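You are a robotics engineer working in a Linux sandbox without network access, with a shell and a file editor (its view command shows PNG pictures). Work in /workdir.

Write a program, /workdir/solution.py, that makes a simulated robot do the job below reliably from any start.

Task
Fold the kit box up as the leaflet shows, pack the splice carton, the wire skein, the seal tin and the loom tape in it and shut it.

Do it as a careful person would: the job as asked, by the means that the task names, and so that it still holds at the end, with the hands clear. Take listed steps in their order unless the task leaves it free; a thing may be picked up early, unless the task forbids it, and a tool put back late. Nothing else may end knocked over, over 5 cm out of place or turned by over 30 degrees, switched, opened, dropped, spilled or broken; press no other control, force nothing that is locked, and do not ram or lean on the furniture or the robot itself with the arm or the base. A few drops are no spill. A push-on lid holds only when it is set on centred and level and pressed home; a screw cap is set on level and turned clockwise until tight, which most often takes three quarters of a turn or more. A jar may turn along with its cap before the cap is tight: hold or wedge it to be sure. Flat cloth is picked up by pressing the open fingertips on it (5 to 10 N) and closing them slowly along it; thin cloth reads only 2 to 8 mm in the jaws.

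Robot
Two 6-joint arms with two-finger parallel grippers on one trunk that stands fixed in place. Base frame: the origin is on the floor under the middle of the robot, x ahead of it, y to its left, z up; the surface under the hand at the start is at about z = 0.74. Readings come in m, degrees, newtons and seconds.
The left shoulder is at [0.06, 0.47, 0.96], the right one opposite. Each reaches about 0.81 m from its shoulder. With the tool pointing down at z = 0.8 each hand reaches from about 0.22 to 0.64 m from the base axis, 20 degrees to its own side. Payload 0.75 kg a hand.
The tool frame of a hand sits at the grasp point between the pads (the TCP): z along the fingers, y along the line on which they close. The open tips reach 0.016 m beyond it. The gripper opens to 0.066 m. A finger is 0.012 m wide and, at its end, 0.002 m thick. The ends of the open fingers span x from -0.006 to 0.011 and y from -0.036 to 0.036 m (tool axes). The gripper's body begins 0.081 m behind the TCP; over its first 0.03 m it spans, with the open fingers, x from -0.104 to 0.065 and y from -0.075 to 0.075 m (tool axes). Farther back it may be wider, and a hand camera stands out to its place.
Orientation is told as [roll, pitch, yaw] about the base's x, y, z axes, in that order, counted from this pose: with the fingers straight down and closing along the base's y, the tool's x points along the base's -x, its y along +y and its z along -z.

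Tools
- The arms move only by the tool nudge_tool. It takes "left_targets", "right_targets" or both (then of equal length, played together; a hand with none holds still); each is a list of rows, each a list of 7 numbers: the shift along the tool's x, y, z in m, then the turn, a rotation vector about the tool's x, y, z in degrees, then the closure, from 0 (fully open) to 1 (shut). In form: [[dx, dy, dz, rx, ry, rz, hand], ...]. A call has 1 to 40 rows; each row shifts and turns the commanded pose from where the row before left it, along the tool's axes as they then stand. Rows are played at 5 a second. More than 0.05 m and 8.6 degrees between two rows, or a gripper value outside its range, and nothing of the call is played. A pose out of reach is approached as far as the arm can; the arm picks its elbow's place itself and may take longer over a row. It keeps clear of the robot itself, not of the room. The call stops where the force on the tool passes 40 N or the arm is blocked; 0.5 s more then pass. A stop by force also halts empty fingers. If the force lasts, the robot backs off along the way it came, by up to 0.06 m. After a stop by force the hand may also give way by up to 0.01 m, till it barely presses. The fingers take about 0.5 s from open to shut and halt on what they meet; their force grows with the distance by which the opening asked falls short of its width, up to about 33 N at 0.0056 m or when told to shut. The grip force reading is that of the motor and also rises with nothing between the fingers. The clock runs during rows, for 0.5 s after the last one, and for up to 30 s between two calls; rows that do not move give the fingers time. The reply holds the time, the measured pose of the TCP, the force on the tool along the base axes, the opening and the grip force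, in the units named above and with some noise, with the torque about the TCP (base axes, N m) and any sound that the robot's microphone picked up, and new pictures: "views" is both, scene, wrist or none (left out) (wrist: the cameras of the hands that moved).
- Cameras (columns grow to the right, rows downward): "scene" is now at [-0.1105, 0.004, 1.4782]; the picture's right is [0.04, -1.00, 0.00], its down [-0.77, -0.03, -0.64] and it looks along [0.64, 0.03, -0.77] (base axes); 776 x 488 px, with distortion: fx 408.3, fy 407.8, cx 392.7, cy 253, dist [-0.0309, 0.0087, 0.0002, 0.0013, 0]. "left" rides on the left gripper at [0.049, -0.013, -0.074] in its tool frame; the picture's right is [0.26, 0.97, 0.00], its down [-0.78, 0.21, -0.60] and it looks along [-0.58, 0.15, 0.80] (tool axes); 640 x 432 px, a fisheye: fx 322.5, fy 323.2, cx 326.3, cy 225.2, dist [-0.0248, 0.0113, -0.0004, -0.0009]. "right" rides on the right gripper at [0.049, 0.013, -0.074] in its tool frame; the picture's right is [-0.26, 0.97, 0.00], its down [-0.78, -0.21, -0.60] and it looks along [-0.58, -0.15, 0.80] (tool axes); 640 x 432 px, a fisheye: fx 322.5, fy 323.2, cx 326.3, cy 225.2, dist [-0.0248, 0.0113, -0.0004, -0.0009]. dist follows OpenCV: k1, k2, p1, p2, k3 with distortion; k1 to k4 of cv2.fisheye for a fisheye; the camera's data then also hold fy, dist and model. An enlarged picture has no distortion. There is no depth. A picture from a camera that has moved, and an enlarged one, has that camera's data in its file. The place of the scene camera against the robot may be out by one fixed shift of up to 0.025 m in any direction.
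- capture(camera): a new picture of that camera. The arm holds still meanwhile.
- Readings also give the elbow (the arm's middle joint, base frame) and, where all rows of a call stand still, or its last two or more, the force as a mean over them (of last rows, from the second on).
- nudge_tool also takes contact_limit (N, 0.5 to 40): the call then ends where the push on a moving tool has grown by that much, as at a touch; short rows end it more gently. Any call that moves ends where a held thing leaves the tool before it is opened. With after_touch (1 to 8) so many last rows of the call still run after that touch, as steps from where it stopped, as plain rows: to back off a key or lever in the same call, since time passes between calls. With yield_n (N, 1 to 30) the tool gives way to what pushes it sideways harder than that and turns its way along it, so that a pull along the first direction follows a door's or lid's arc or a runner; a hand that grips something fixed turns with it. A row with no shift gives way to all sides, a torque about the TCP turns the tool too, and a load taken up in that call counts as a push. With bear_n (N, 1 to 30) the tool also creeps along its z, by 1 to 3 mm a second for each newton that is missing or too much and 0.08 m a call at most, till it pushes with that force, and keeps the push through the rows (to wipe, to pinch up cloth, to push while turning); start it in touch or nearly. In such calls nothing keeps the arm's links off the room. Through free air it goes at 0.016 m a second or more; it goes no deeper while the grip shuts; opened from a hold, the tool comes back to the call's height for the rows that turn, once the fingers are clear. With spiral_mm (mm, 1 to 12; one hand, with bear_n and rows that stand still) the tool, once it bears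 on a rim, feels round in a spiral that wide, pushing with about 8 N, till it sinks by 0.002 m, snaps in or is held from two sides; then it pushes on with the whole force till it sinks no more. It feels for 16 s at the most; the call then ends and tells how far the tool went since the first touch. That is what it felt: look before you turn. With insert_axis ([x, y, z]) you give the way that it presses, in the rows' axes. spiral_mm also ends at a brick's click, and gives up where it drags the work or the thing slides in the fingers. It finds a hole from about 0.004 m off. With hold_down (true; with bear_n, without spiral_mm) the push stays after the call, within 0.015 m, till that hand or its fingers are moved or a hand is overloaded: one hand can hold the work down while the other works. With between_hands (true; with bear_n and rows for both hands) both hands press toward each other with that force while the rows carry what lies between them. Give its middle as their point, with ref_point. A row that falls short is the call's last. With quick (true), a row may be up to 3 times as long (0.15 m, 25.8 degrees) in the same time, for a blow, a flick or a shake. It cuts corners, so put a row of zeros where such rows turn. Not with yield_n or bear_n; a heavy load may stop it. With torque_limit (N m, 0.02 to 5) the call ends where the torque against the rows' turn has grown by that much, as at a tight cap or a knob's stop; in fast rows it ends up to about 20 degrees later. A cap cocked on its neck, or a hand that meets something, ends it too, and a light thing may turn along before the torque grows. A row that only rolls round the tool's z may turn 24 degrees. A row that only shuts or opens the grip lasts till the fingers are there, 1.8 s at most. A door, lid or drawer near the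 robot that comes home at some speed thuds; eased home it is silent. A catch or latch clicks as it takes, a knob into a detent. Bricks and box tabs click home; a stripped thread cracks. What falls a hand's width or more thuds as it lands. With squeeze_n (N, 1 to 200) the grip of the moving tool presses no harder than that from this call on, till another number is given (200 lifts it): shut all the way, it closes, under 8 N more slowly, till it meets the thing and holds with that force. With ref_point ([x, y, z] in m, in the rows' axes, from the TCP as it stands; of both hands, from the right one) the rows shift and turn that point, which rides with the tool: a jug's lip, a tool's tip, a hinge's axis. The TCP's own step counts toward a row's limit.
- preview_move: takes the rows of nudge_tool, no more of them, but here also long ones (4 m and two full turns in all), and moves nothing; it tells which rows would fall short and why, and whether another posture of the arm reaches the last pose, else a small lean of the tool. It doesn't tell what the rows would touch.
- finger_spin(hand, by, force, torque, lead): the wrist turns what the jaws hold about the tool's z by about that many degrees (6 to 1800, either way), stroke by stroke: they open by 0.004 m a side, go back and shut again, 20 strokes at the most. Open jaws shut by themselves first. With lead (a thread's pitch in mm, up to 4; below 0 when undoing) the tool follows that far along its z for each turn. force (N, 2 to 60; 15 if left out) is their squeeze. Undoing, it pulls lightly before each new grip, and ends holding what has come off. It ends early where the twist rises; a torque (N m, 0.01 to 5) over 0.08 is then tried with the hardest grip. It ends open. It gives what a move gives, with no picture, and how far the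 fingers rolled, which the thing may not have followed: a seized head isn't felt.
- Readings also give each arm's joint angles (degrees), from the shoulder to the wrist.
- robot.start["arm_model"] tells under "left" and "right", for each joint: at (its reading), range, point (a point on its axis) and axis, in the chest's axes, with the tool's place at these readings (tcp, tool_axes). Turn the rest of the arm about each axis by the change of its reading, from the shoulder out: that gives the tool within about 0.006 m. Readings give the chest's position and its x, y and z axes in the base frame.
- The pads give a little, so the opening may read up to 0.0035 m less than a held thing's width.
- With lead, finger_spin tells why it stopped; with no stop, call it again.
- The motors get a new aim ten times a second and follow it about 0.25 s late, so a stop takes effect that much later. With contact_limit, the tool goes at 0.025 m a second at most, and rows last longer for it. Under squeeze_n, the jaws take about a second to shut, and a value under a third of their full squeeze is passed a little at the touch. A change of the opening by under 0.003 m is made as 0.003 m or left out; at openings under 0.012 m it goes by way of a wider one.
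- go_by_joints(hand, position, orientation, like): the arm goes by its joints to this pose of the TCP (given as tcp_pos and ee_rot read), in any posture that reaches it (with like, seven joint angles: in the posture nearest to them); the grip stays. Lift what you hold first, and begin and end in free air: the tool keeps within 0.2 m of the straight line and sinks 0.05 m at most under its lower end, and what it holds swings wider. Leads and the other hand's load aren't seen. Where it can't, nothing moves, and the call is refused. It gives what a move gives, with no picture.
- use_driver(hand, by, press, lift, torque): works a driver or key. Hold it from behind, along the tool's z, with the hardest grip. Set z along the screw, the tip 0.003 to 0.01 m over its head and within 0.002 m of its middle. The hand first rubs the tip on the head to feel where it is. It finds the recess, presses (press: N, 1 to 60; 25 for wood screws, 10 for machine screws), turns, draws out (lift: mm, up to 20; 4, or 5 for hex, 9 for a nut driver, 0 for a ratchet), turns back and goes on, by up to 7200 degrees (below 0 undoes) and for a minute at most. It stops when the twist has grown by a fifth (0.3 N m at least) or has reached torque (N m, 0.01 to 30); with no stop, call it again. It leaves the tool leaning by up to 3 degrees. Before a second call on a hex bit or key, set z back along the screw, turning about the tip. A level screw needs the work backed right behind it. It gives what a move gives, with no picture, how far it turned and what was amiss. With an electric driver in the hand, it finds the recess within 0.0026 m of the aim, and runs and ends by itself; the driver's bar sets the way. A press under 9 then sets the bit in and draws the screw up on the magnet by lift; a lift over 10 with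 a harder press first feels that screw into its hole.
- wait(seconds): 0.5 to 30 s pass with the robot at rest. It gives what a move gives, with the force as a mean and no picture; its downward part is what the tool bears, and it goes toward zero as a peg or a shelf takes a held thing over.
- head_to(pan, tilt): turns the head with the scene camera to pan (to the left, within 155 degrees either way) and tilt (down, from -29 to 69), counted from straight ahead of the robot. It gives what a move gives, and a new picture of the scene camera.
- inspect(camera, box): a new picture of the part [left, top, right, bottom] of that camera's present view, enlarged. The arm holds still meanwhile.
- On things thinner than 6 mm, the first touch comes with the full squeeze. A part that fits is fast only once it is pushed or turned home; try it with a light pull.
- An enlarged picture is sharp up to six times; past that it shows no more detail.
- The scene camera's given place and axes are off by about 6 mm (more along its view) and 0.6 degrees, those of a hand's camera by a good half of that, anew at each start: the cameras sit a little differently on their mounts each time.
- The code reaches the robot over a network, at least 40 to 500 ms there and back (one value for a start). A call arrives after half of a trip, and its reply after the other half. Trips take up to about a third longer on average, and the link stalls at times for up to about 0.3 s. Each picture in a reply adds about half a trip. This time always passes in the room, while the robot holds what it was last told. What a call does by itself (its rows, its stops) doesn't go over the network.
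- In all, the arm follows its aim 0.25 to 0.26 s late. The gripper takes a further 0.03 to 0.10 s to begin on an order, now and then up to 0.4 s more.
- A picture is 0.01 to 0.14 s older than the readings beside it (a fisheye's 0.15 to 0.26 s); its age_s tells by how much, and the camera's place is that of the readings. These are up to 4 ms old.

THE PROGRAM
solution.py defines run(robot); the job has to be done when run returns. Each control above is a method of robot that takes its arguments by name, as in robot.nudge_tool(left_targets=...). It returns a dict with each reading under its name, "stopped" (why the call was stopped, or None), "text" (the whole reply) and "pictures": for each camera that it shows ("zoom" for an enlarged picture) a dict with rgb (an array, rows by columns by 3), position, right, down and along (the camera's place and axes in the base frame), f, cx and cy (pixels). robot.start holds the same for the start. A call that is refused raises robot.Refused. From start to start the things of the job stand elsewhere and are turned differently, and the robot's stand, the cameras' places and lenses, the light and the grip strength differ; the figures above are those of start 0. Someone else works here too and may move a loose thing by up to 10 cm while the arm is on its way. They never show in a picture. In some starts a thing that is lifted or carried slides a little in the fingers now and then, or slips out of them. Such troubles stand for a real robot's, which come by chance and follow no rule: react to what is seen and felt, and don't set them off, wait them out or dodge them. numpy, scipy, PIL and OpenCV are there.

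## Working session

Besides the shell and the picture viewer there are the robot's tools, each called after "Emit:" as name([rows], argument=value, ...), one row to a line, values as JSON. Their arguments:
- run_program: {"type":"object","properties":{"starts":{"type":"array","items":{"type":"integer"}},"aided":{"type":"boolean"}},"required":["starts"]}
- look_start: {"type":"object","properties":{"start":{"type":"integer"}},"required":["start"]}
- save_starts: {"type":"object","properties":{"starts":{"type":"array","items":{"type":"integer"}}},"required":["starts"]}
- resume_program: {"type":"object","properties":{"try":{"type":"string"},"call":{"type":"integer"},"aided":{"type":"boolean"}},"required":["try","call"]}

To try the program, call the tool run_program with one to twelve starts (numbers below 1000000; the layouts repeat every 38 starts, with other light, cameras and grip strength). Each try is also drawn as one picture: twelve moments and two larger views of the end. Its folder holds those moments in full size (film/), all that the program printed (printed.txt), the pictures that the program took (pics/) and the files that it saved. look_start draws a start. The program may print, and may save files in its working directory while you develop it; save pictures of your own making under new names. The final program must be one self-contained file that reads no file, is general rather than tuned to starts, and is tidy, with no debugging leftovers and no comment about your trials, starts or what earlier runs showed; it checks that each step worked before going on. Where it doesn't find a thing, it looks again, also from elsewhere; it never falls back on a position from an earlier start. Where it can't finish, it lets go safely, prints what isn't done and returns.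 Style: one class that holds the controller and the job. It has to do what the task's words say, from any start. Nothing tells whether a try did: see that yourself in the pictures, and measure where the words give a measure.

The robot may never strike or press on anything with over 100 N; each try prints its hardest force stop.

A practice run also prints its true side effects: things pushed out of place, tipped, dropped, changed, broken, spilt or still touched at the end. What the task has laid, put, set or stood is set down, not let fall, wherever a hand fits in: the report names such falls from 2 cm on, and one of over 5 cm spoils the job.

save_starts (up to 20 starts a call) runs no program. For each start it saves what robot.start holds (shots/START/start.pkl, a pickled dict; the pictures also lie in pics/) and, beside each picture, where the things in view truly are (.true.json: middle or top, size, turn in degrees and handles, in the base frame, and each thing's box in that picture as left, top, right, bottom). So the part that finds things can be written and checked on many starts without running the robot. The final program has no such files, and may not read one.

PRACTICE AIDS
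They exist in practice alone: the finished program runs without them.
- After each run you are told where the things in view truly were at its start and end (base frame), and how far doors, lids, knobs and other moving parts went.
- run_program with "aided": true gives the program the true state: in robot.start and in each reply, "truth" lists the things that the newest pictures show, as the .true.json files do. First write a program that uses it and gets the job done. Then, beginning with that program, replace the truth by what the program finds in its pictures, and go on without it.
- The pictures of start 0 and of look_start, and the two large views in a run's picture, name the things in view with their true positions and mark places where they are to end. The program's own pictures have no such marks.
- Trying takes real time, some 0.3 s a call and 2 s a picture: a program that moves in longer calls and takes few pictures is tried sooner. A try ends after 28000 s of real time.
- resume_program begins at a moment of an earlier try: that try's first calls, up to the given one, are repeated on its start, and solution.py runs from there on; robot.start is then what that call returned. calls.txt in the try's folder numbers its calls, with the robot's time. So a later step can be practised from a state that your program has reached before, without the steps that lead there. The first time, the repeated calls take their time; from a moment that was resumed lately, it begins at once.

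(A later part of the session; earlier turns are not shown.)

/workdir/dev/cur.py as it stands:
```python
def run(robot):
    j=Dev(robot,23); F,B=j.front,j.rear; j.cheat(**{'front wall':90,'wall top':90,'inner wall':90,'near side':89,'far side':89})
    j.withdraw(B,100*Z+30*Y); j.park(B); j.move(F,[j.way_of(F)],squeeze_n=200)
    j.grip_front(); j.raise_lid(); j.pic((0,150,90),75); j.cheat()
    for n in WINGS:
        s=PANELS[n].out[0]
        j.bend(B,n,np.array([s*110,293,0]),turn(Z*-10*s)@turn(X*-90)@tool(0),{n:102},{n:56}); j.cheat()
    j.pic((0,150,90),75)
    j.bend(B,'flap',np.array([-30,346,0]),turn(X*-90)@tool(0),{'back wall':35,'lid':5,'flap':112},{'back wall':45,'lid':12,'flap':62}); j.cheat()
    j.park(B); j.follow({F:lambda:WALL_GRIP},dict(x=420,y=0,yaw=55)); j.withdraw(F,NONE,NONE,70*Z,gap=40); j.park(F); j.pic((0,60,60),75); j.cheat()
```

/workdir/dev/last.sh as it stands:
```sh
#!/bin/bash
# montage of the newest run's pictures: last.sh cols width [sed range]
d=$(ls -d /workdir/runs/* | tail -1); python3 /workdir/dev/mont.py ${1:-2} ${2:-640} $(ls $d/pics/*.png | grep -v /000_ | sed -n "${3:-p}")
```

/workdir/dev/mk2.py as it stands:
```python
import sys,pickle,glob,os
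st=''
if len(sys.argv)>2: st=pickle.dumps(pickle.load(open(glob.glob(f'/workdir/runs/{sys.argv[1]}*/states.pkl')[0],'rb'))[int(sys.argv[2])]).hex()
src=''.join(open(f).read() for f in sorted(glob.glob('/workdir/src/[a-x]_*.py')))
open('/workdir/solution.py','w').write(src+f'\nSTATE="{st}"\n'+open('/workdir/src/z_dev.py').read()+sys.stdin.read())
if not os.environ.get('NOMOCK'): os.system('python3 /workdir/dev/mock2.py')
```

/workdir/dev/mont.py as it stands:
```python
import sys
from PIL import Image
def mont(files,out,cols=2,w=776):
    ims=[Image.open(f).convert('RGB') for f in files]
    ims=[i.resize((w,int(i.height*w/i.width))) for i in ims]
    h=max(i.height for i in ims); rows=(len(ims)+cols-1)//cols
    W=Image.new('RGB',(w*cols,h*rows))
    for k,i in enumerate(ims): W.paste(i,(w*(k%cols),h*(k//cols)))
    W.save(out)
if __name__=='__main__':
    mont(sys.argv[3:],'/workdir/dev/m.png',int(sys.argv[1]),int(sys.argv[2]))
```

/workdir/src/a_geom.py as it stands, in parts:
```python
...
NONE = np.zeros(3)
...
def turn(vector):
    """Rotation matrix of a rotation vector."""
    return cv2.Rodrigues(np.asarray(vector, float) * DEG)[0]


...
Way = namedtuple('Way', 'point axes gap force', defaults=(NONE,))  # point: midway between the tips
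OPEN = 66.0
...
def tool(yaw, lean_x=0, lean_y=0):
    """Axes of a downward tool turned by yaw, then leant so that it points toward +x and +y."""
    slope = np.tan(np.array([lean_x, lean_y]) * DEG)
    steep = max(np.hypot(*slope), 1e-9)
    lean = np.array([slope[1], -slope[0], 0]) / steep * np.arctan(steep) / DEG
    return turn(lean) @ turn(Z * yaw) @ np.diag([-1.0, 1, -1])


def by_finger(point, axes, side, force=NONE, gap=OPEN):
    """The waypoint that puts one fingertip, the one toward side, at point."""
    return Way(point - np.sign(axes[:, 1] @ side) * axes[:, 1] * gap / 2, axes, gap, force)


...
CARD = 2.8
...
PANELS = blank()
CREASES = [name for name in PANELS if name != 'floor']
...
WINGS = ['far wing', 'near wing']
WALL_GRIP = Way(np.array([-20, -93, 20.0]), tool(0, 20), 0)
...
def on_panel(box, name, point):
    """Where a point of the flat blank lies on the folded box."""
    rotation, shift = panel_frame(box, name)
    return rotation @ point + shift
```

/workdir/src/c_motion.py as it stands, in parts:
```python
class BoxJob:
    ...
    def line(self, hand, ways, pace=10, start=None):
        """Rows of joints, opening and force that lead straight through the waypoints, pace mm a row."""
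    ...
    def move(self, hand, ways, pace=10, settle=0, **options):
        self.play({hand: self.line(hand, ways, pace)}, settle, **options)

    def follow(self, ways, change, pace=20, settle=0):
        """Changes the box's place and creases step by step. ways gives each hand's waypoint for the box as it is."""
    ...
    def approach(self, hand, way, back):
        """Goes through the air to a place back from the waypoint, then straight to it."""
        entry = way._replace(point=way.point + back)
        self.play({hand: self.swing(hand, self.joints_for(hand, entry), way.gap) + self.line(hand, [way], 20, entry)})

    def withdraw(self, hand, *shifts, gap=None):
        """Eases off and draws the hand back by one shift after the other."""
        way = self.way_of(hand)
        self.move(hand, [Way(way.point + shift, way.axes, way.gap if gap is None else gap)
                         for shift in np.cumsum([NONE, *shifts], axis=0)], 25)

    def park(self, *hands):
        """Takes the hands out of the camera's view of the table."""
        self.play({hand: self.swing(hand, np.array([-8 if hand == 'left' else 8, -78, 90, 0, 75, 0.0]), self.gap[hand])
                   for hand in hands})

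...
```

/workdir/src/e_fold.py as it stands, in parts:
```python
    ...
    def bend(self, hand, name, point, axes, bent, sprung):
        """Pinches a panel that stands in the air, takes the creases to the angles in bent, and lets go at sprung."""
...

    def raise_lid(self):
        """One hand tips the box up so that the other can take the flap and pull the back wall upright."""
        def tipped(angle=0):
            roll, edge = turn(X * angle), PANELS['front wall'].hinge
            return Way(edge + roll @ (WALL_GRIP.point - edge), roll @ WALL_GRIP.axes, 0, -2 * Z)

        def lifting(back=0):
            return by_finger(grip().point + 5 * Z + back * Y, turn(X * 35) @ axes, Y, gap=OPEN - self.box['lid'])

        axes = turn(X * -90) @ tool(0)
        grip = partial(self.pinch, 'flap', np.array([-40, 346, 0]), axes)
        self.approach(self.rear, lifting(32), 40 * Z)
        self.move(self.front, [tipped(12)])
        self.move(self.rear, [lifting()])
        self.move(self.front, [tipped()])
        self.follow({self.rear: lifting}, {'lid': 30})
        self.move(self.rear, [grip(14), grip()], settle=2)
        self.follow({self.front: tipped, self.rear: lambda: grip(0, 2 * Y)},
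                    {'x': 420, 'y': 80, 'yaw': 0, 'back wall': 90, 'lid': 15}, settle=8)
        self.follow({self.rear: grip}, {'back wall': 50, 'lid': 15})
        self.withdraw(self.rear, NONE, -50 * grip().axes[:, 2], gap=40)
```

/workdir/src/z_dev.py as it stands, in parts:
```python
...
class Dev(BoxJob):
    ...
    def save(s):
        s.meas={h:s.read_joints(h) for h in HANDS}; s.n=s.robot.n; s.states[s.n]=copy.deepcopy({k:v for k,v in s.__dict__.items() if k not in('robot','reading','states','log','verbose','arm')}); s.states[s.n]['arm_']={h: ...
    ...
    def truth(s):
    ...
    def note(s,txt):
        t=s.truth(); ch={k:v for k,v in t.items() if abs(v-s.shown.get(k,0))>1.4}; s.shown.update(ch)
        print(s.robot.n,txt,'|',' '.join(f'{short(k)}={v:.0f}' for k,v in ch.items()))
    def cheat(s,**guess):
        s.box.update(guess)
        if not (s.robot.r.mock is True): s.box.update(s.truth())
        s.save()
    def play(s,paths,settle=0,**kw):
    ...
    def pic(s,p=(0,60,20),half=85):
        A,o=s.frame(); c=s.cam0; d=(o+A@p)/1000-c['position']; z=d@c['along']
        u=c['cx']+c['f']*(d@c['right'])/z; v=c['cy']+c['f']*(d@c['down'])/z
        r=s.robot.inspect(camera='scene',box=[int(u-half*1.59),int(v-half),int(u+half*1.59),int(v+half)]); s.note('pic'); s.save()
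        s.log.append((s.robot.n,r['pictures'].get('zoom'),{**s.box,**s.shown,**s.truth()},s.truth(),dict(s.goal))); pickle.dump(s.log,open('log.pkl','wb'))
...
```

Emit:
resume_program(try="runs/070_start23", call=142, aided=true)

```text
start 23: the program ran to its end; ended at 429 s after 46 calls; force stops 0; side effects: none; picture: runs/073_start23/film.png
truly, at the start (base frame, m): kit box middle [0.432, -0.057, 0.741], turned -1.0 degrees; splice carton middle [0.453, -0.357, 0.75], turned 33.0 degrees; kit box inside top [0.432, -0.056, 0.743], turned -1.0 degrees; wire skein middle [0.481, 0.477, 0.749], turned 26.0 degrees; seal tin middle [0.55, -0.429, 0.749], turned 114.0 degrees; loom tape middle [0.636, -0.446, 0.749], turned 163.0 degrees; kit box left back ear middle [0.319, 0.066, 0.741], turned to 0.0 degrees (shut 90.0, open 0.0); kit box back wall middle [0.435, 0.063, 0.741], turned to -0.0 degrees (shut 90.0, open 0.0); kit box left side middle [0.316, -0.054, 0.741], turned to 0.0 degrees (shut 90.0, open 0.0); kit box inner wall middle [0.427, -0.232, 0.741], turned to 0.0 degrees (shut 90.0, open 0.0); kit box left lid wing middle [0.332, 0.185, 0.741], turned to 0.0 degrees (shut 90.0, open 0.0); kit box wall top middle [0.428, -0.206, 0.741], turned to -0.0 degrees (shut 90.0, open 0.0); kit box lid middle [0.438, 0.179, 0.741], turned to 0.0 degrees (shut 90.0, open 0.0); kit box left front ear middle [0.313, -0.177, 0.741], turned to -0.0 degrees (shut 90.0, open 0.0); kit box front wall middle [0.429, -0.178, 0.741], turned to -0.0 degrees (shut 90.0, open 0.0); kit box right back ear middle [0.55, 0.06, 0.741], turned to 0.0 degrees (shut 90.0, open 0.0)
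truly, at the end (base frame, m): kit box middle [0.422, 0.001, 0.742], turned 53.0 degrees; splice carton middle [0.453, -0.357, 0.75], turned 33.0 degrees; kit box inside top [0.421, 0.002, 0.743], turned 53.0 degrees; wire skein middle [0.481, 0.477, 0.749], turned 26.0 degrees; seal tin middle [0.55, -0.429, 0.749], turned 114.0 degrees; loom tape middle [0.636, -0.446, 0.749], turned 163.0 degrees; kit box right lid wing middle [0.311, 0.216, 0.818], turned to 0.0 degrees (shut 90.0, open 0.0); kit box lid flap middle [0.189, 0.175, 0.884], turned to 62.0 degrees (shut 90.0, open 0.0); kit box lid middle [0.25, 0.13, 0.816], turned to -1.5 degrees (shut 90.0, open 0.0); kit box right back ear middle [0.386, 0.109, 0.766], turned to 89.2 degrees (shut 90.0, open 0.0); kit box left front ear middle [0.46, -0.105, 0.766], turned to 89.6 degrees (shut 90.0, open 0.0); kit box right side middle [0.477, 0.075, 0.766], turned to 89.2 degrees (shut 90.0, open 0.0); kit box left side middle [0.367, -0.072, 0.766], turned to 89.2 degrees (shut 90.0, open 0.0); kit box wall top middle [0.497, -0.055, 0.79], turned to 88.1 degrees (shut 90.0, open 0.0); kit box back wall middle [0.329, 0.071, 0.755], turned to 33.3 degrees (shut 90.0, open 0.0); kit box front wall middle [0.5, -0.057, 0.766], turned to 89.4 degrees (shut 90.0, open 0.0)
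truly, parts that move: kit box left back ear turns from 90 (shut) to 0 (open) degrees: 0 at the start, 0 to 164.2 on the way, 94.6 at the end; kit box back wall turns from 90 (shut) to 0 (open) degrees: -0 at the start, -0 to 33.3 on the way, 33.3 at the end; kit box left side turns from 90 (shut) to 0 (open) degrees: 0 at the start, 0 to 89.3 on the way, 89.2 at the end; kit box inner wall turns from 90 (shut) to 0 (open) degrees: 0 at the start, 0 to 91.3 on the way, 91 at the end; kit box left lid wing turns from 90 (shut) to 0 (open) degrees: 0 at the start, 0 to 100.2 on the way, 53 at the end; kit box wall top turns from 90 (shut) to 0 (open) degrees: -0 at the start, -0 to 90.4 on the way, 88.1 at the end; kit box lid turns from 90 (shut) to 0 (open) degrees: 0 at the start, -5.1 to 12.9 on the way, -1.5 at the end; kit box left front ear turns from 90 (shut) to 0 (open) degrees: -0 at the start, -0 to 89.6 on the way, 89.6 at the end
144 run r 2,-88,126 e0,0,4 F2,2,-1 g50.9 | 
146 grip_f r -19,-93,21 e1,0,1 F0,0,4 g8.5 | 
147 pic | 
149 push_e l 73,69,40 e2,4,3 F-4,4,0 g0.0 | fbE=156
151 push_e l 76,123,40 e0,0,3 F-4,4,1 g0.0 | fbE=89
154 push_e l -75,63,38 e-4,-3,1 F-2,3,1 g0.0 | nbE=164
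156 push_e l -75,123,39 e1,0,2 F2,-3,-2 g0.0 | nbE=95
157 rest | 
159 raise_ r -20,-98,21 e0,-1,1 F0,0,2 g8.5 | LI=-3 Y=-57 TI=11
160 raise_ l -42,322,33 e-2,-5,0 F1,-1,-2 g65.9 | 
161 raise_ r -18,-96,21 e2,-3,1 F-2,-4,4 g8.5 | LI=2 X=430 TI=0
162 raise_ l -41,308,121 e-1,-1,-1 F-1,1,-2 g36.2 | LI=13
163 raise_ l -41,317,103 e-1,-2,1 F0,0,0 g1.8 | FL=2
164 raise_ r -16,-96,21 e4,-3,1 F-3,-5,7 g8.5 l -42,46,248 e-2,1,4 F-3,4,-2 g1.8 | LI=10 X=423 Y=77 YA=0 TI=2
165 raise_ l -39,210,223 e1,-2,2 F2,-1,0 g1.8 | iW=91 LI=3
167 pic | bW=28 TI=0
169 bend l 108,245,123 e-2,-3,-3 F-1,0,1 g0.0 | LI=-1
170 bend l 81,230,141 e-2,-2,-1 F3,0,-1 g0.0 | 
171 bend l 98,233,140 e-2,-1,1 F-4,-1,0 g0.0 | 
174 bend l -110,269,92 e0,-3,1 F0,0,0 g2.0 | LI=-3
175 bend l -84,260,112 e-1,-2,1 F-2,0,0 g2.0 | nWi=100 FL=-5 LI=-5
176 bend l -99,261,108 e1,-2,0 F0,1,1 g1.8 | nWi=56 FL=-1
178 pic | nWi=53 LI=-3
180 bend l -30,320,108 e0,-2,0 F0,1,1 g1.8 | 
181 bend l -31,259,154 e-1,0,0 F-1,2,1 g1.8 | FL=116 LI=1 Y=79
182 bend l -32,220,206 e-2,-1,1 F3,-2,-1 g1.8 | FL=63
185 run r -20,-95,22 e0,-2,2 F-2,-3,3 g8.5 | bW=33 Y=1 YA=53
188 pic | LI=-2 wT=88
```

```bash
cd /workdir; dev/last.sh 3 520 '3,$p'
```

```text
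(no output)
```

View /workdir/dev/m.png

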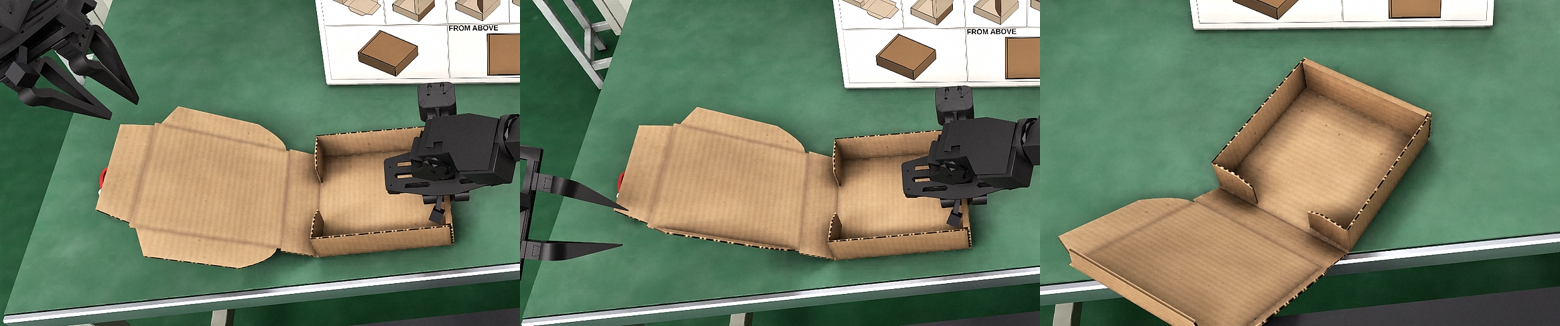

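```bash
cd /workdir; python3 - <<'E'
s=open('src/e_fold.py').read()
s=s[:s.index('    def raise_lid')]+'''    def raise_lid(self):
        """One hand tips the box up so that a finger of the other gets under the flap and stands the back wall up."""
        def tipped(angle=0):
            roll, edge = turn(X * angle), PANELS['front wall'].hinge
            return Way(edge + roll @ (WALL_GRIP.point - edge), roll @ WALL_GRIP.axes, 0, -2 * Z)

        def lifting(back=0):
            slope = self.box['back wall'] + self.box['lid']
            return by_finger(on_panel(self.box, 'flap', np.array([0, 340 + back, 5])),
                             tool(0, 0, np.interp(slope, (35, 100), (-55, -25))), Y, gap=max(OPEN - slope, 36))

        ways = {self.front: tipped, self.rear: lifting}
        self.approach(self.rear, lifting(36), 40 * Z)
        self.move(self.front, [tipped(12)])
        self.move(self.rear, [lifting()])
        self.move(self.front, [tipped()])
        self.follow(ways, {'back wall': 15, 'lid': 8})
        self.follow(ways, {'x': 420, 'y': 80, 'yaw': 0, 'back wall': 90})
        self.follow(ways, {'lid': 38}, settle=8)
        self.follow(ways, {'back wall': 42, 'lid': 16})
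        self.move(self.rear, [lifting(70)], 25)

    def tuck_wings(self):
        """Both hands press the wings in and carry the lid down till these are inside the box."""
        def pressing(name, axes, back=0):
            out = PANELS[name].out
            point = on_panel(self.box, name, 110 * out + 280 * Y - CARD / 2 * Z)
            return Way(point + (6 + back) * out, axes, 0, -out * max(self.box[name] - rest[name], 0) / 14 * (back == 0))

        rest = dict(self.box)
        ways = {self.rear: partial(pressing, 'far wing', tool(0, -18, -15)),
                self.front: partial(pressing, 'near wing', tool(0, 22, 25))}
        for hand, way in ways.items():
            self.approach(hand, way(25), 60 * Z)
        self.play({hand: self.line(hand, [way()]) for hand, way in ways.items()})
        self.follow(ways, dict.fromkeys(WINGS, 85), 3)
        self.follow(ways, {'back wall': 90, 'lid': 25, **dict.fromkeys(WINGS, 102)}, 12, settle=2)
        self.follow(ways, {'lid': 45}, 10)
        self.follow(ways, {'lid': 73}, 10)
        self.play({hand: self.line(hand, [way(30), way(30)._replace(point=way(30).point + 80 * Z)], 20)
                   for hand, way in ways.items()})

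    def tuck_flap(self):
        """One hand backs the box, while the other presses the flap in and leads it down behind the front wall."""
        def effort():
            return max(self.box['flap'] - rest, 0) / 13 * Y

        def pressing(back=0):
            point = on_panel(self.box, 'flap', PANELS['flap'].hinge + 20 * Y - 4 * Z)
            return Way(point - back * Y, tool(0, 25, 40), 0, effort() * (back == 0))

        def backing(back=0):
            return Way((101 + back) * Y + 32 * Z, tool(0, 10, -28), 0, -effort() * (back == 0))

        rest, ways = self.box['flap'], {self.rear: backing, self.front: pressing}
        for hand, way in ways.items():
            self.approach(hand, way(15), 100 * Z)
        self.play({hand: self.line(hand, [way()]) for hand, way in ways.items()})
        self.follow(ways, {'flap': 114, 'lid': 73, 'back wall': 90}, 3, settle=2)
        self.follow(ways, {'flap': 108, 'lid': 82}, 5)
        self.play({hand: self.line(hand, [way(20), way(20)._replace(point=way(20).point + 70 * Z)], 20)
                   for hand, way in ways.items()})
'''
open('src/e_fold.py','w').write(s)
s=open('src/z_dev.py').read()
s=s.replace("s.box.update(s.truth())\n        s.save()","s.box.update({**{k:v for k,v in s.shown.items() if k in CREASES and k not in guess},**s.truth()})\n        s.save()"); open('src/z_dev.py','w').write(s)
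E
python3 dev/mk2.py 073 157 <<'E'
def run(robot):
    j=Dev(robot,23); F,B=j.front,j.rear
    j.raise_lid(); j.park(B); j.pic((0,130,90),100); j.cheat(); j.verbose=False
    for n in WINGS:
        s=PANELS[n].out[0]
        j.bend(B,n,np.array([s*110,293,0]),turn(Z*-10*s)@turn(X*-90)@tool(0),{n:100},{n:54}); j.cheat(); j.note(n)
    j.bend(B,'flap',np.array([-30,346,0]),turn(X*-90)@tool(0),{'back wall':35,'lid':8,'flap':114},{'back wall':48,'lid':18,'flap':60}); j.cheat(); j.note('flap')
    j.park(B); j.follow({F:lambda:WALL_GRIP},dict(x=420,y=0,yaw=57)); j.withdraw(F,NONE,NONE,70*Z,gap=40); j.park(F); j.pic((0,60,60),85); j.cheat()
    j.verbose=True
    j.tuck_wings(); j.park(F,B); j.pic((0,0,40),55); j.cheat()
    j.tuck_flap(); j.pic((0,0,40),55); j.cheat()
E
```

```text
129 e0,0,0 F0,-1,0 g2.0 | 
195 tuck_w l 90,-39,67 e0,0,0 F0,-1,0 g2.0 r -90,-39,67 e0,0,0 F0,-1,0 g2.0 | 
196 tuck_w l 120,-39,147 e0,0,0 F0,-1,0 g2.0 r -120,-39,147 e0,0,0 F0,-1,0 g2.0 | 
198 pic | 

.swing(hand, self.joints_for(hand, entry), way.gap) + self.line(hand, [way], 20, entry)})
    ~~~~~~~~~^^^^^^^^^^^^^^^^^^^^^^^^^^^^^^^^^^^^^^^^^^^^^^^^^^^^^^^^^^^^^^^^^^^^^^^^^^^^^^^^^^^^^^^^^^^^^^^^^^^^^
  File "/workdir/solution.py", line 613, in play
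    try: super().play(paths,settle,**kw)
         ~~~~~~~~~~~~^^^^^^^^^^^^^^^^^^^
  File "/workdir/solution.py", line 286, in play
    hand + '_targets': [self.row(hand, *rows[min(i, len(rows) - 1)]) for i in range(first, last)]
                        ~~~~~~~~^^^^^^^^^^^^^^^^^^^^^^^^^^^^^^^^^^^^
  File "/workdir/solution.py", line 263, in row
    raise RuntimeError(f'the {hand} arm does not reach')
RuntimeError: the right arm does not reach
WARN 182 ['bend', 'follow'] {'box': 4} flap [array([-45., -56.,  71.,  27.,  99., -42.])]
WARN 200 ['tuck_flap', 'approach'] {'lim': -13}  [array([ 29., -13.,  21.,  41.,  87., -34.])]
```

```bash
cd /workdir; sed -i 's/tool(0, 25, 40), 0, effort/tool(0, 35, 30), 0, effort/; s/self.approach(hand, way(15), 100 \* Z)/self.approach(hand, way(15), 60 * Z)/' src/e_fold.py; sed -n '/^def run/,$p' solution.py | sed 's/x=420,y=0,yaw=57/x=410,y=0,yaw=55/' > dev/cur.py; python3 dev/mk2.py 073 157 < dev/cur.py
```

```text
mock okWARN 182 ['bend', 'follow'] {'box': 4} flap [array([-45., -56.,  71.,  27.,  99., -42.])]
```

Emit:
resume_program(try="runs/073_start23", call=157, aided=true)

```text
start 23: the program crashed; ended at 437 s after 33 calls; force stops 0; side effects: none; picture: runs/074_start23/film.png
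truly, at the start (base frame, m): kit box middle [0.432, -0.057, 0.741], turned -1.0 degrees; splice carton middle [0.453, -0.357, 0.75], turned 33.0 degrees; kit box inside top [0.432, -0.056, 0.743], turned -1.0 degrees; wire skein middle [0.481, 0.477, 0.749], turned 26.0 degrees; seal tin middle [0.55, -0.429, 0.749], turned 114.0 degrees; loom tape middle [0.636, -0.446, 0.749], turned 163.0 degrees; kit box left back ear middle [0.319, 0.066, 0.741], turned to 0.0 degrees (shut 90.0, open 0.0); kit box back wall middle [0.435, 0.063, 0.741], turned to -0.0 degrees (shut 90.0, open 0.0); kit box left side middle [0.316, -0.054, 0.741], turned to 0.0 degrees (shut 90.0, open 0.0); kit box inner wall middle [0.427, -0.232, 0.741], turned to 0.0 degrees (shut 90.0, open 0.0); kit box left lid wing middle [0.332, 0.185, 0.741], turned to 0.0 degrees (shut 90.0, open 0.0); kit box wall top middle [0.428, -0.206, 0.741], turned to -0.0 degrees (shut 90.0, open 0.0); kit box lid middle [0.438, 0.179, 0.741], turned to 0.0 degrees (shut 90.0, open 0.0); kit box left front ear middle [0.313, -0.177, 0.741], turned to -0.0 degrees (shut 90.0, open 0.0); kit box front wall middle [0.429, -0.178, 0.741], turned to -0.0 degrees (shut 90.0, open 0.0); kit box right back ear middle [0.55, 0.06, 0.741], turned to 0.0 degrees (shut 90.0, open 0.0)
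truly, at the end (base frame, m): kit box middle [0.445, 0.014, 0.741], turned 35.0 degrees; splice carton middle [0.453, -0.357, 0.75], turned 33.0 degrees; kit box inside top [0.444, 0.016, 0.743], turned 35.0 degrees; wire skein middle [0.481, 0.477, 0.749], turned 26.0 degrees; seal tin middle [0.55, -0.429, 0.749], turned 114.0 degrees; loom tape middle [0.636, -0.446, 0.749], turned 163.0 degrees; kit box right lid wing middle [0.398, 0.254, 0.801], turned to 51.5 degrees (shut 90.0, open 0.0); kit box left lid wing middle [0.226, 0.142, 0.788], turned to 1.1 degrees (shut 90.0, open 0.0); kit box lid middle [0.315, 0.2, 0.787], turned to 20.5 degrees (shut 90.0, open 0.0); kit box lid flap middle [0.258, 0.281, 0.836], turned to 0.9 degrees (shut 90.0, open 0.0); kit box right back ear middle [0.444, 0.128, 0.766], turned to 89.1 degrees (shut 90.0, open 0.0); kit box left back ear middle [0.339, 0.052, 0.766], turned to 94.5 degrees (shut 90.0, open 0.0); kit box back wall middle [0.376, 0.113, 0.744], turned to 5.7 degrees (shut 90.0, open 0.0); kit box right side middle [0.52, 0.067, 0.766], turned to 89.2 degrees (shut 90.0, open 0.0); kit box left side middle [0.37, -0.038, 0.766], turned to 89.2 degrees (shut 90.0, open 0.0); kit box wall top middle [0.498, -0.062, 0.79], turned to 88.8 degrees (shut 90.0, open 0.0)
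truly, parts that move: kit box left back ear turns from 90 (shut) to 0 (open) degrees: 0 at the start, 0 to 164.2 on the way, 94.5 at the end; kit box back wall turns from 90 (shut) to 0 (open) degrees: -0 at the start, -0 to 90.5 on the way, 5.7 at the end; kit box left side turns from 90 (shut) to 0 (open) degrees: 0 at the start, 0 to 89.3 on the way, 89.2 at the end; kit box inner wall turns from 90 (shut) to 0 (open) degrees: 0 at the start, 0 to 90.6 on the way, 90.3 at the end; kit box left lid wing turns from 90 (shut) to 0 (open) degrees: 0 at the start, 0 to 1.2 on the way, 1.1 at the end; kit box wall top turns from 90 (shut) to 0 (open) degrees: -0 at the start, -0 to 90.5 on the way, 88.8 at the end; kit box lid turns from 90 (shut) to 0 (open) degrees: 0 at the start, -2.7 to 54.9 on the way, 20.5 at the end; kit box left front ear turns from 90 (shut) to 0 (open) degrees: -0 at the start, -0 to 89.6 on the way, 89.6 at the end
159 raise_ r -20,-99,21 e0,-1,1 F1,1,1 g8.5 | LI=-2 TI=11
160 raise_ l -3,316,33 e-3,-5,-1 F1,0,-1 g65.9 | 
161 raise_ r -18,-95,21 e2,-2,1 F-2,-3,4 g8.5 | LI=3 X=429 Y=-57 TI=0
162 raise_ r -18,-95,21 e2,-2,1 F-1,-2,2 g8.3 l -2,305,111 e-2,-3,-1 F0,0,-3 g43.0 | LI=11
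163 raise_ r -13,-100,21 e7,-7,1 F-2,-6,7 g8.5 l -1,50,251 e-1,2,1 F-2,2,0 g36.2 | iW=90 bW=86 X=426 Y=73 YA=0
164 raise_ r -13,-100,21 e7,-7,1 F-2,-4,6 g8.5 l 1,-41,210 e1,3,2 F-3,4,0 g36.2 | LI=36 bW=90
165 raise_ r -13,-99,21 e7,-6,1 F-2,-5,7 g8.5 l -1,220,215 e-1,1,1 F1,0,1 g36.0 | LI=15
166 raise_ l -3,257,273 e-3,2,-1 F1,-1,-2 g36.0 | bW=37
168 pic | 
173 far wing | fWi=52 LI=12 Y=76
178 near wing | LI=22 X=431 Y=73 YA=-2
183 flap | bW=7
188 pic | LI=20 wT=89 X=445 Y=14 YA=35
190 approa r -145,264,102 e0,0,0 F1,2,-1 g0.0 !!["right hand out of reach, approached as far as the arm can: row 21 (row 21: the arm would meet the robot's body; short by 0.015 m and 0.0 degrees)", 'stops so far: 1', "stopped in row 21 (right hand): the arm was blocked (arm near the robot's body); the commanded pose is now the measured one"] | 
Traceback (most recent call last):
  File "solution.py", line 645, in run
    j.tuck_wings(); j.park(F,B); j.pic((0,0,40),55); j.cheat()
    ~~~~~~~~~~~~^^
  File "solution.py", line 534, in tuck_wings
    self.approach(hand, way(25), 60 * Z)
    ~~~~~~~~~~~~~^^^^^^^^^^^^^^^^^^^^^^^
  File "solution.py", line 323, in approach
    self.play({hand: self.swing(hand, self.joints_for(hand, entry), way.gap) + self.line(hand, [way], 20, entry)})
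    ~~~~~~~~~^^^^^^^^^^^^^^^^^^^^^^^^^^^^^^^^^^^^^^^^^^^^^^^^^^^^^^^^^^^^^^^^^^^^^^^^^^^^^^^^^^^^^^^^^^^^^^^^^^^^^
  File "solution.py", line 613, in play
    try: super().play(paths,settle,**kw)
         ~~~~~~~~~~~~^^^^^^^^^^^^^^^^^^^
  File "solution.py", line 294, in play
    raise RuntimeError(f'a move was cut short ({stopped})')
RuntimeError: a move was cut short (stopped in row 21 (right hand): the arm was blocked (arm near the robot's body); the commanded pose is now the measured one)
```

```bash
cd /workdir; dev/last.sh 2 640 '3,$p'
```

```text
Traceback (most recent call last):
  File "/workdir/dev/mont.py", line 11, in <module>
    mont(sys.argv[3:],'/workdir/dev/m.png',int(sys.argv[1]),int(sys.argv[2]))
    ~~~~^^^^^^^^^^^^^^^^^^^^^^^^^^^^^^^^^^^^^^^^^^^^^^^^^^^^^^^^^^^^^^^^^^^^^
  File "/workdir/dev/mont.py", line 6, in mont
    h=max(i.height for i in ims); rows=(len(ims)+cols-1)//cols
ValueError: max() iterable argument is empty
```

View /workdir/dev/m.png

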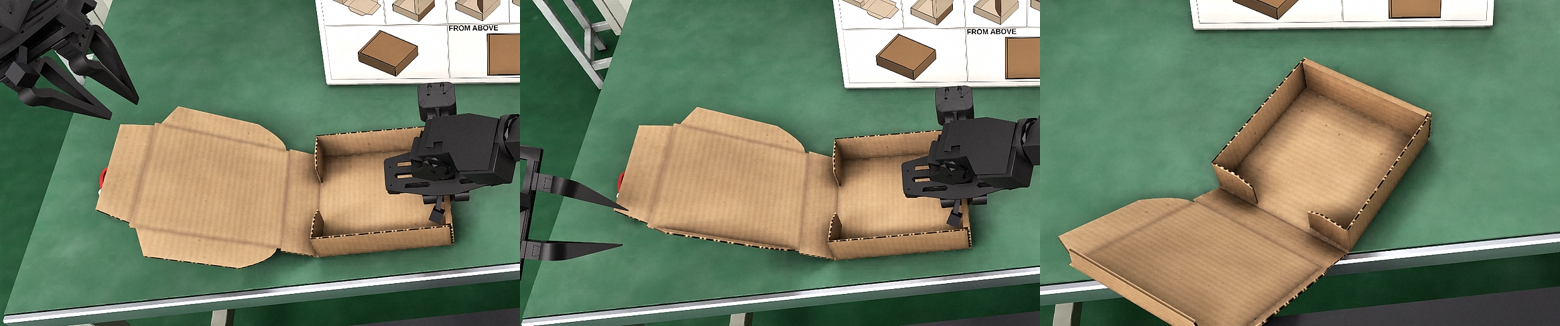

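```bash
cd /workdir; sed -n '168,190p' runs/074_start23/calls.txt | cut -c1-60 | tr '\n' ';'; ls runs/074_start23/film; python3 - <<'E'
import pickle,numpy as np
np.set_printoptions(precision=0,suppress=True)
S=pickle.load(open('/workdir/runs/074_start23/states.pkl','rb'))
for n in range(168,184): s=S[n]; print(n,s['goal']['left'],s['meas']['left']-s['goal']['left'],[round(s['box'][k]) for k in('back wall','lid','near wing','far wing')])
E
```

```text
168 380.2 s inspect;169 382.7 s nudge_tool;170 384.1 s nudge_tool;171 389.4 s nudge_tool;172 391.4 s nudge_tool;173 393.2 s nudge_tool;174 396.2 s nudge_tool;175 397.7 s nudge_tool;176 402.9 s nudge_tool;177 404.9 s nudge_tool;178 406.7 s nudge_tool;179 409.8 s nudge_tool;180 411.2 s nudge_tool;181 416.2 s nudge_tool;182 417.8 s nudge_tool;183 419.6 s nudge_tool;184 421.7 s nudge_tool;185 424.2 s nudge_tool;186 426.2 s nudge_tool;187 429.1 s nudge_tool;188 429.2 s inspect;189 432.1 s nudge_tool;190 436.8 s nudge_tool;00_325s.png
01_344s.png
02_344s.png
03_363s.png
04_363s.png
05_383s.png
06_383s.png
07_403s.png
08_403s.png
09_424s.png
10_424s.png
11_437s.png
168 [ -8. -78.  90.   0.  75.   0.] [ 1. -1.  1. -1. -1.  1.] [37, 15, 0, 0]
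169 [ -6. -40.  60. -36.  80.  11.] [-0. -0.  1. -1. -0.  0.] [37, 15, 0, 0]
170 [ -6. -40.  60. -36.  80.  11.] [-0. -0.  1. -1. -1.  1.] [37, 15, 0, 0]
171 [-12. -55.  78. -28.  61. 104.] [ 0. -0.  1. -1. -0.  0.] [37, 15, 0, 100]
172 [-10. -46.  65. -29.  73.  58.] [ 0. -0.  1. -1. -0.  1.] [37, 15, 0, 54]
173 [ -7. -49.  58. -28.  83.  57.] [ 0. -0.  1. -1. -0.  1.] [37, 12, 0, 52]
174 [ -6. -86. 135. -60.  43.  41.] [ 2.  0.  1. -1.  0.  2.] [37, 12, 0, 52]
175 [ -6. -86. 135. -60.  43.  41.] [ 1.  0.  1. -2.  0.  2.] [37, 12, 0, 52]
176 [-14. -80. 117. -37.  52. -85.] [ 0. -0.  1. -1. -0.  1.] [37, 12, 100, 52]
177 [-14. -86. 127. -43.  43. -35.] [ 0.  0.  0. -1.  0.  1.] [37, 12, 54, 52]
178 [ -7. -95. 123. -36.  56. -39.] [ 1. -0.  1. -1.  0.  2.] [37, 22, 1, 52]
179 [ -9. -74.  99. -30.  64.  10.] [ 1. -0.  1. -1.  0.  1.] [37, 22, 1, 52]
180 [ -9. -74.  99. -30.  64.  10.] [ 0. -0.  1. -1.  0.  1.] [37, 22, 1, 52]
181 [-46. -40.  74.  47. 105. -47.] [-0. -0.  0. -0. -0. -0.] [35, 8, 1, 52]
182 [-45. -53.  67.  29.  99. -39.] [-0. -1.  1. -0. -0. -0.] [48, 18, 1, 52]
183 [-48. -49.  51.  29. 111. -36.] [-0. -1.  1. -0. -1. -0.] [7, 22, 1, 52]
```

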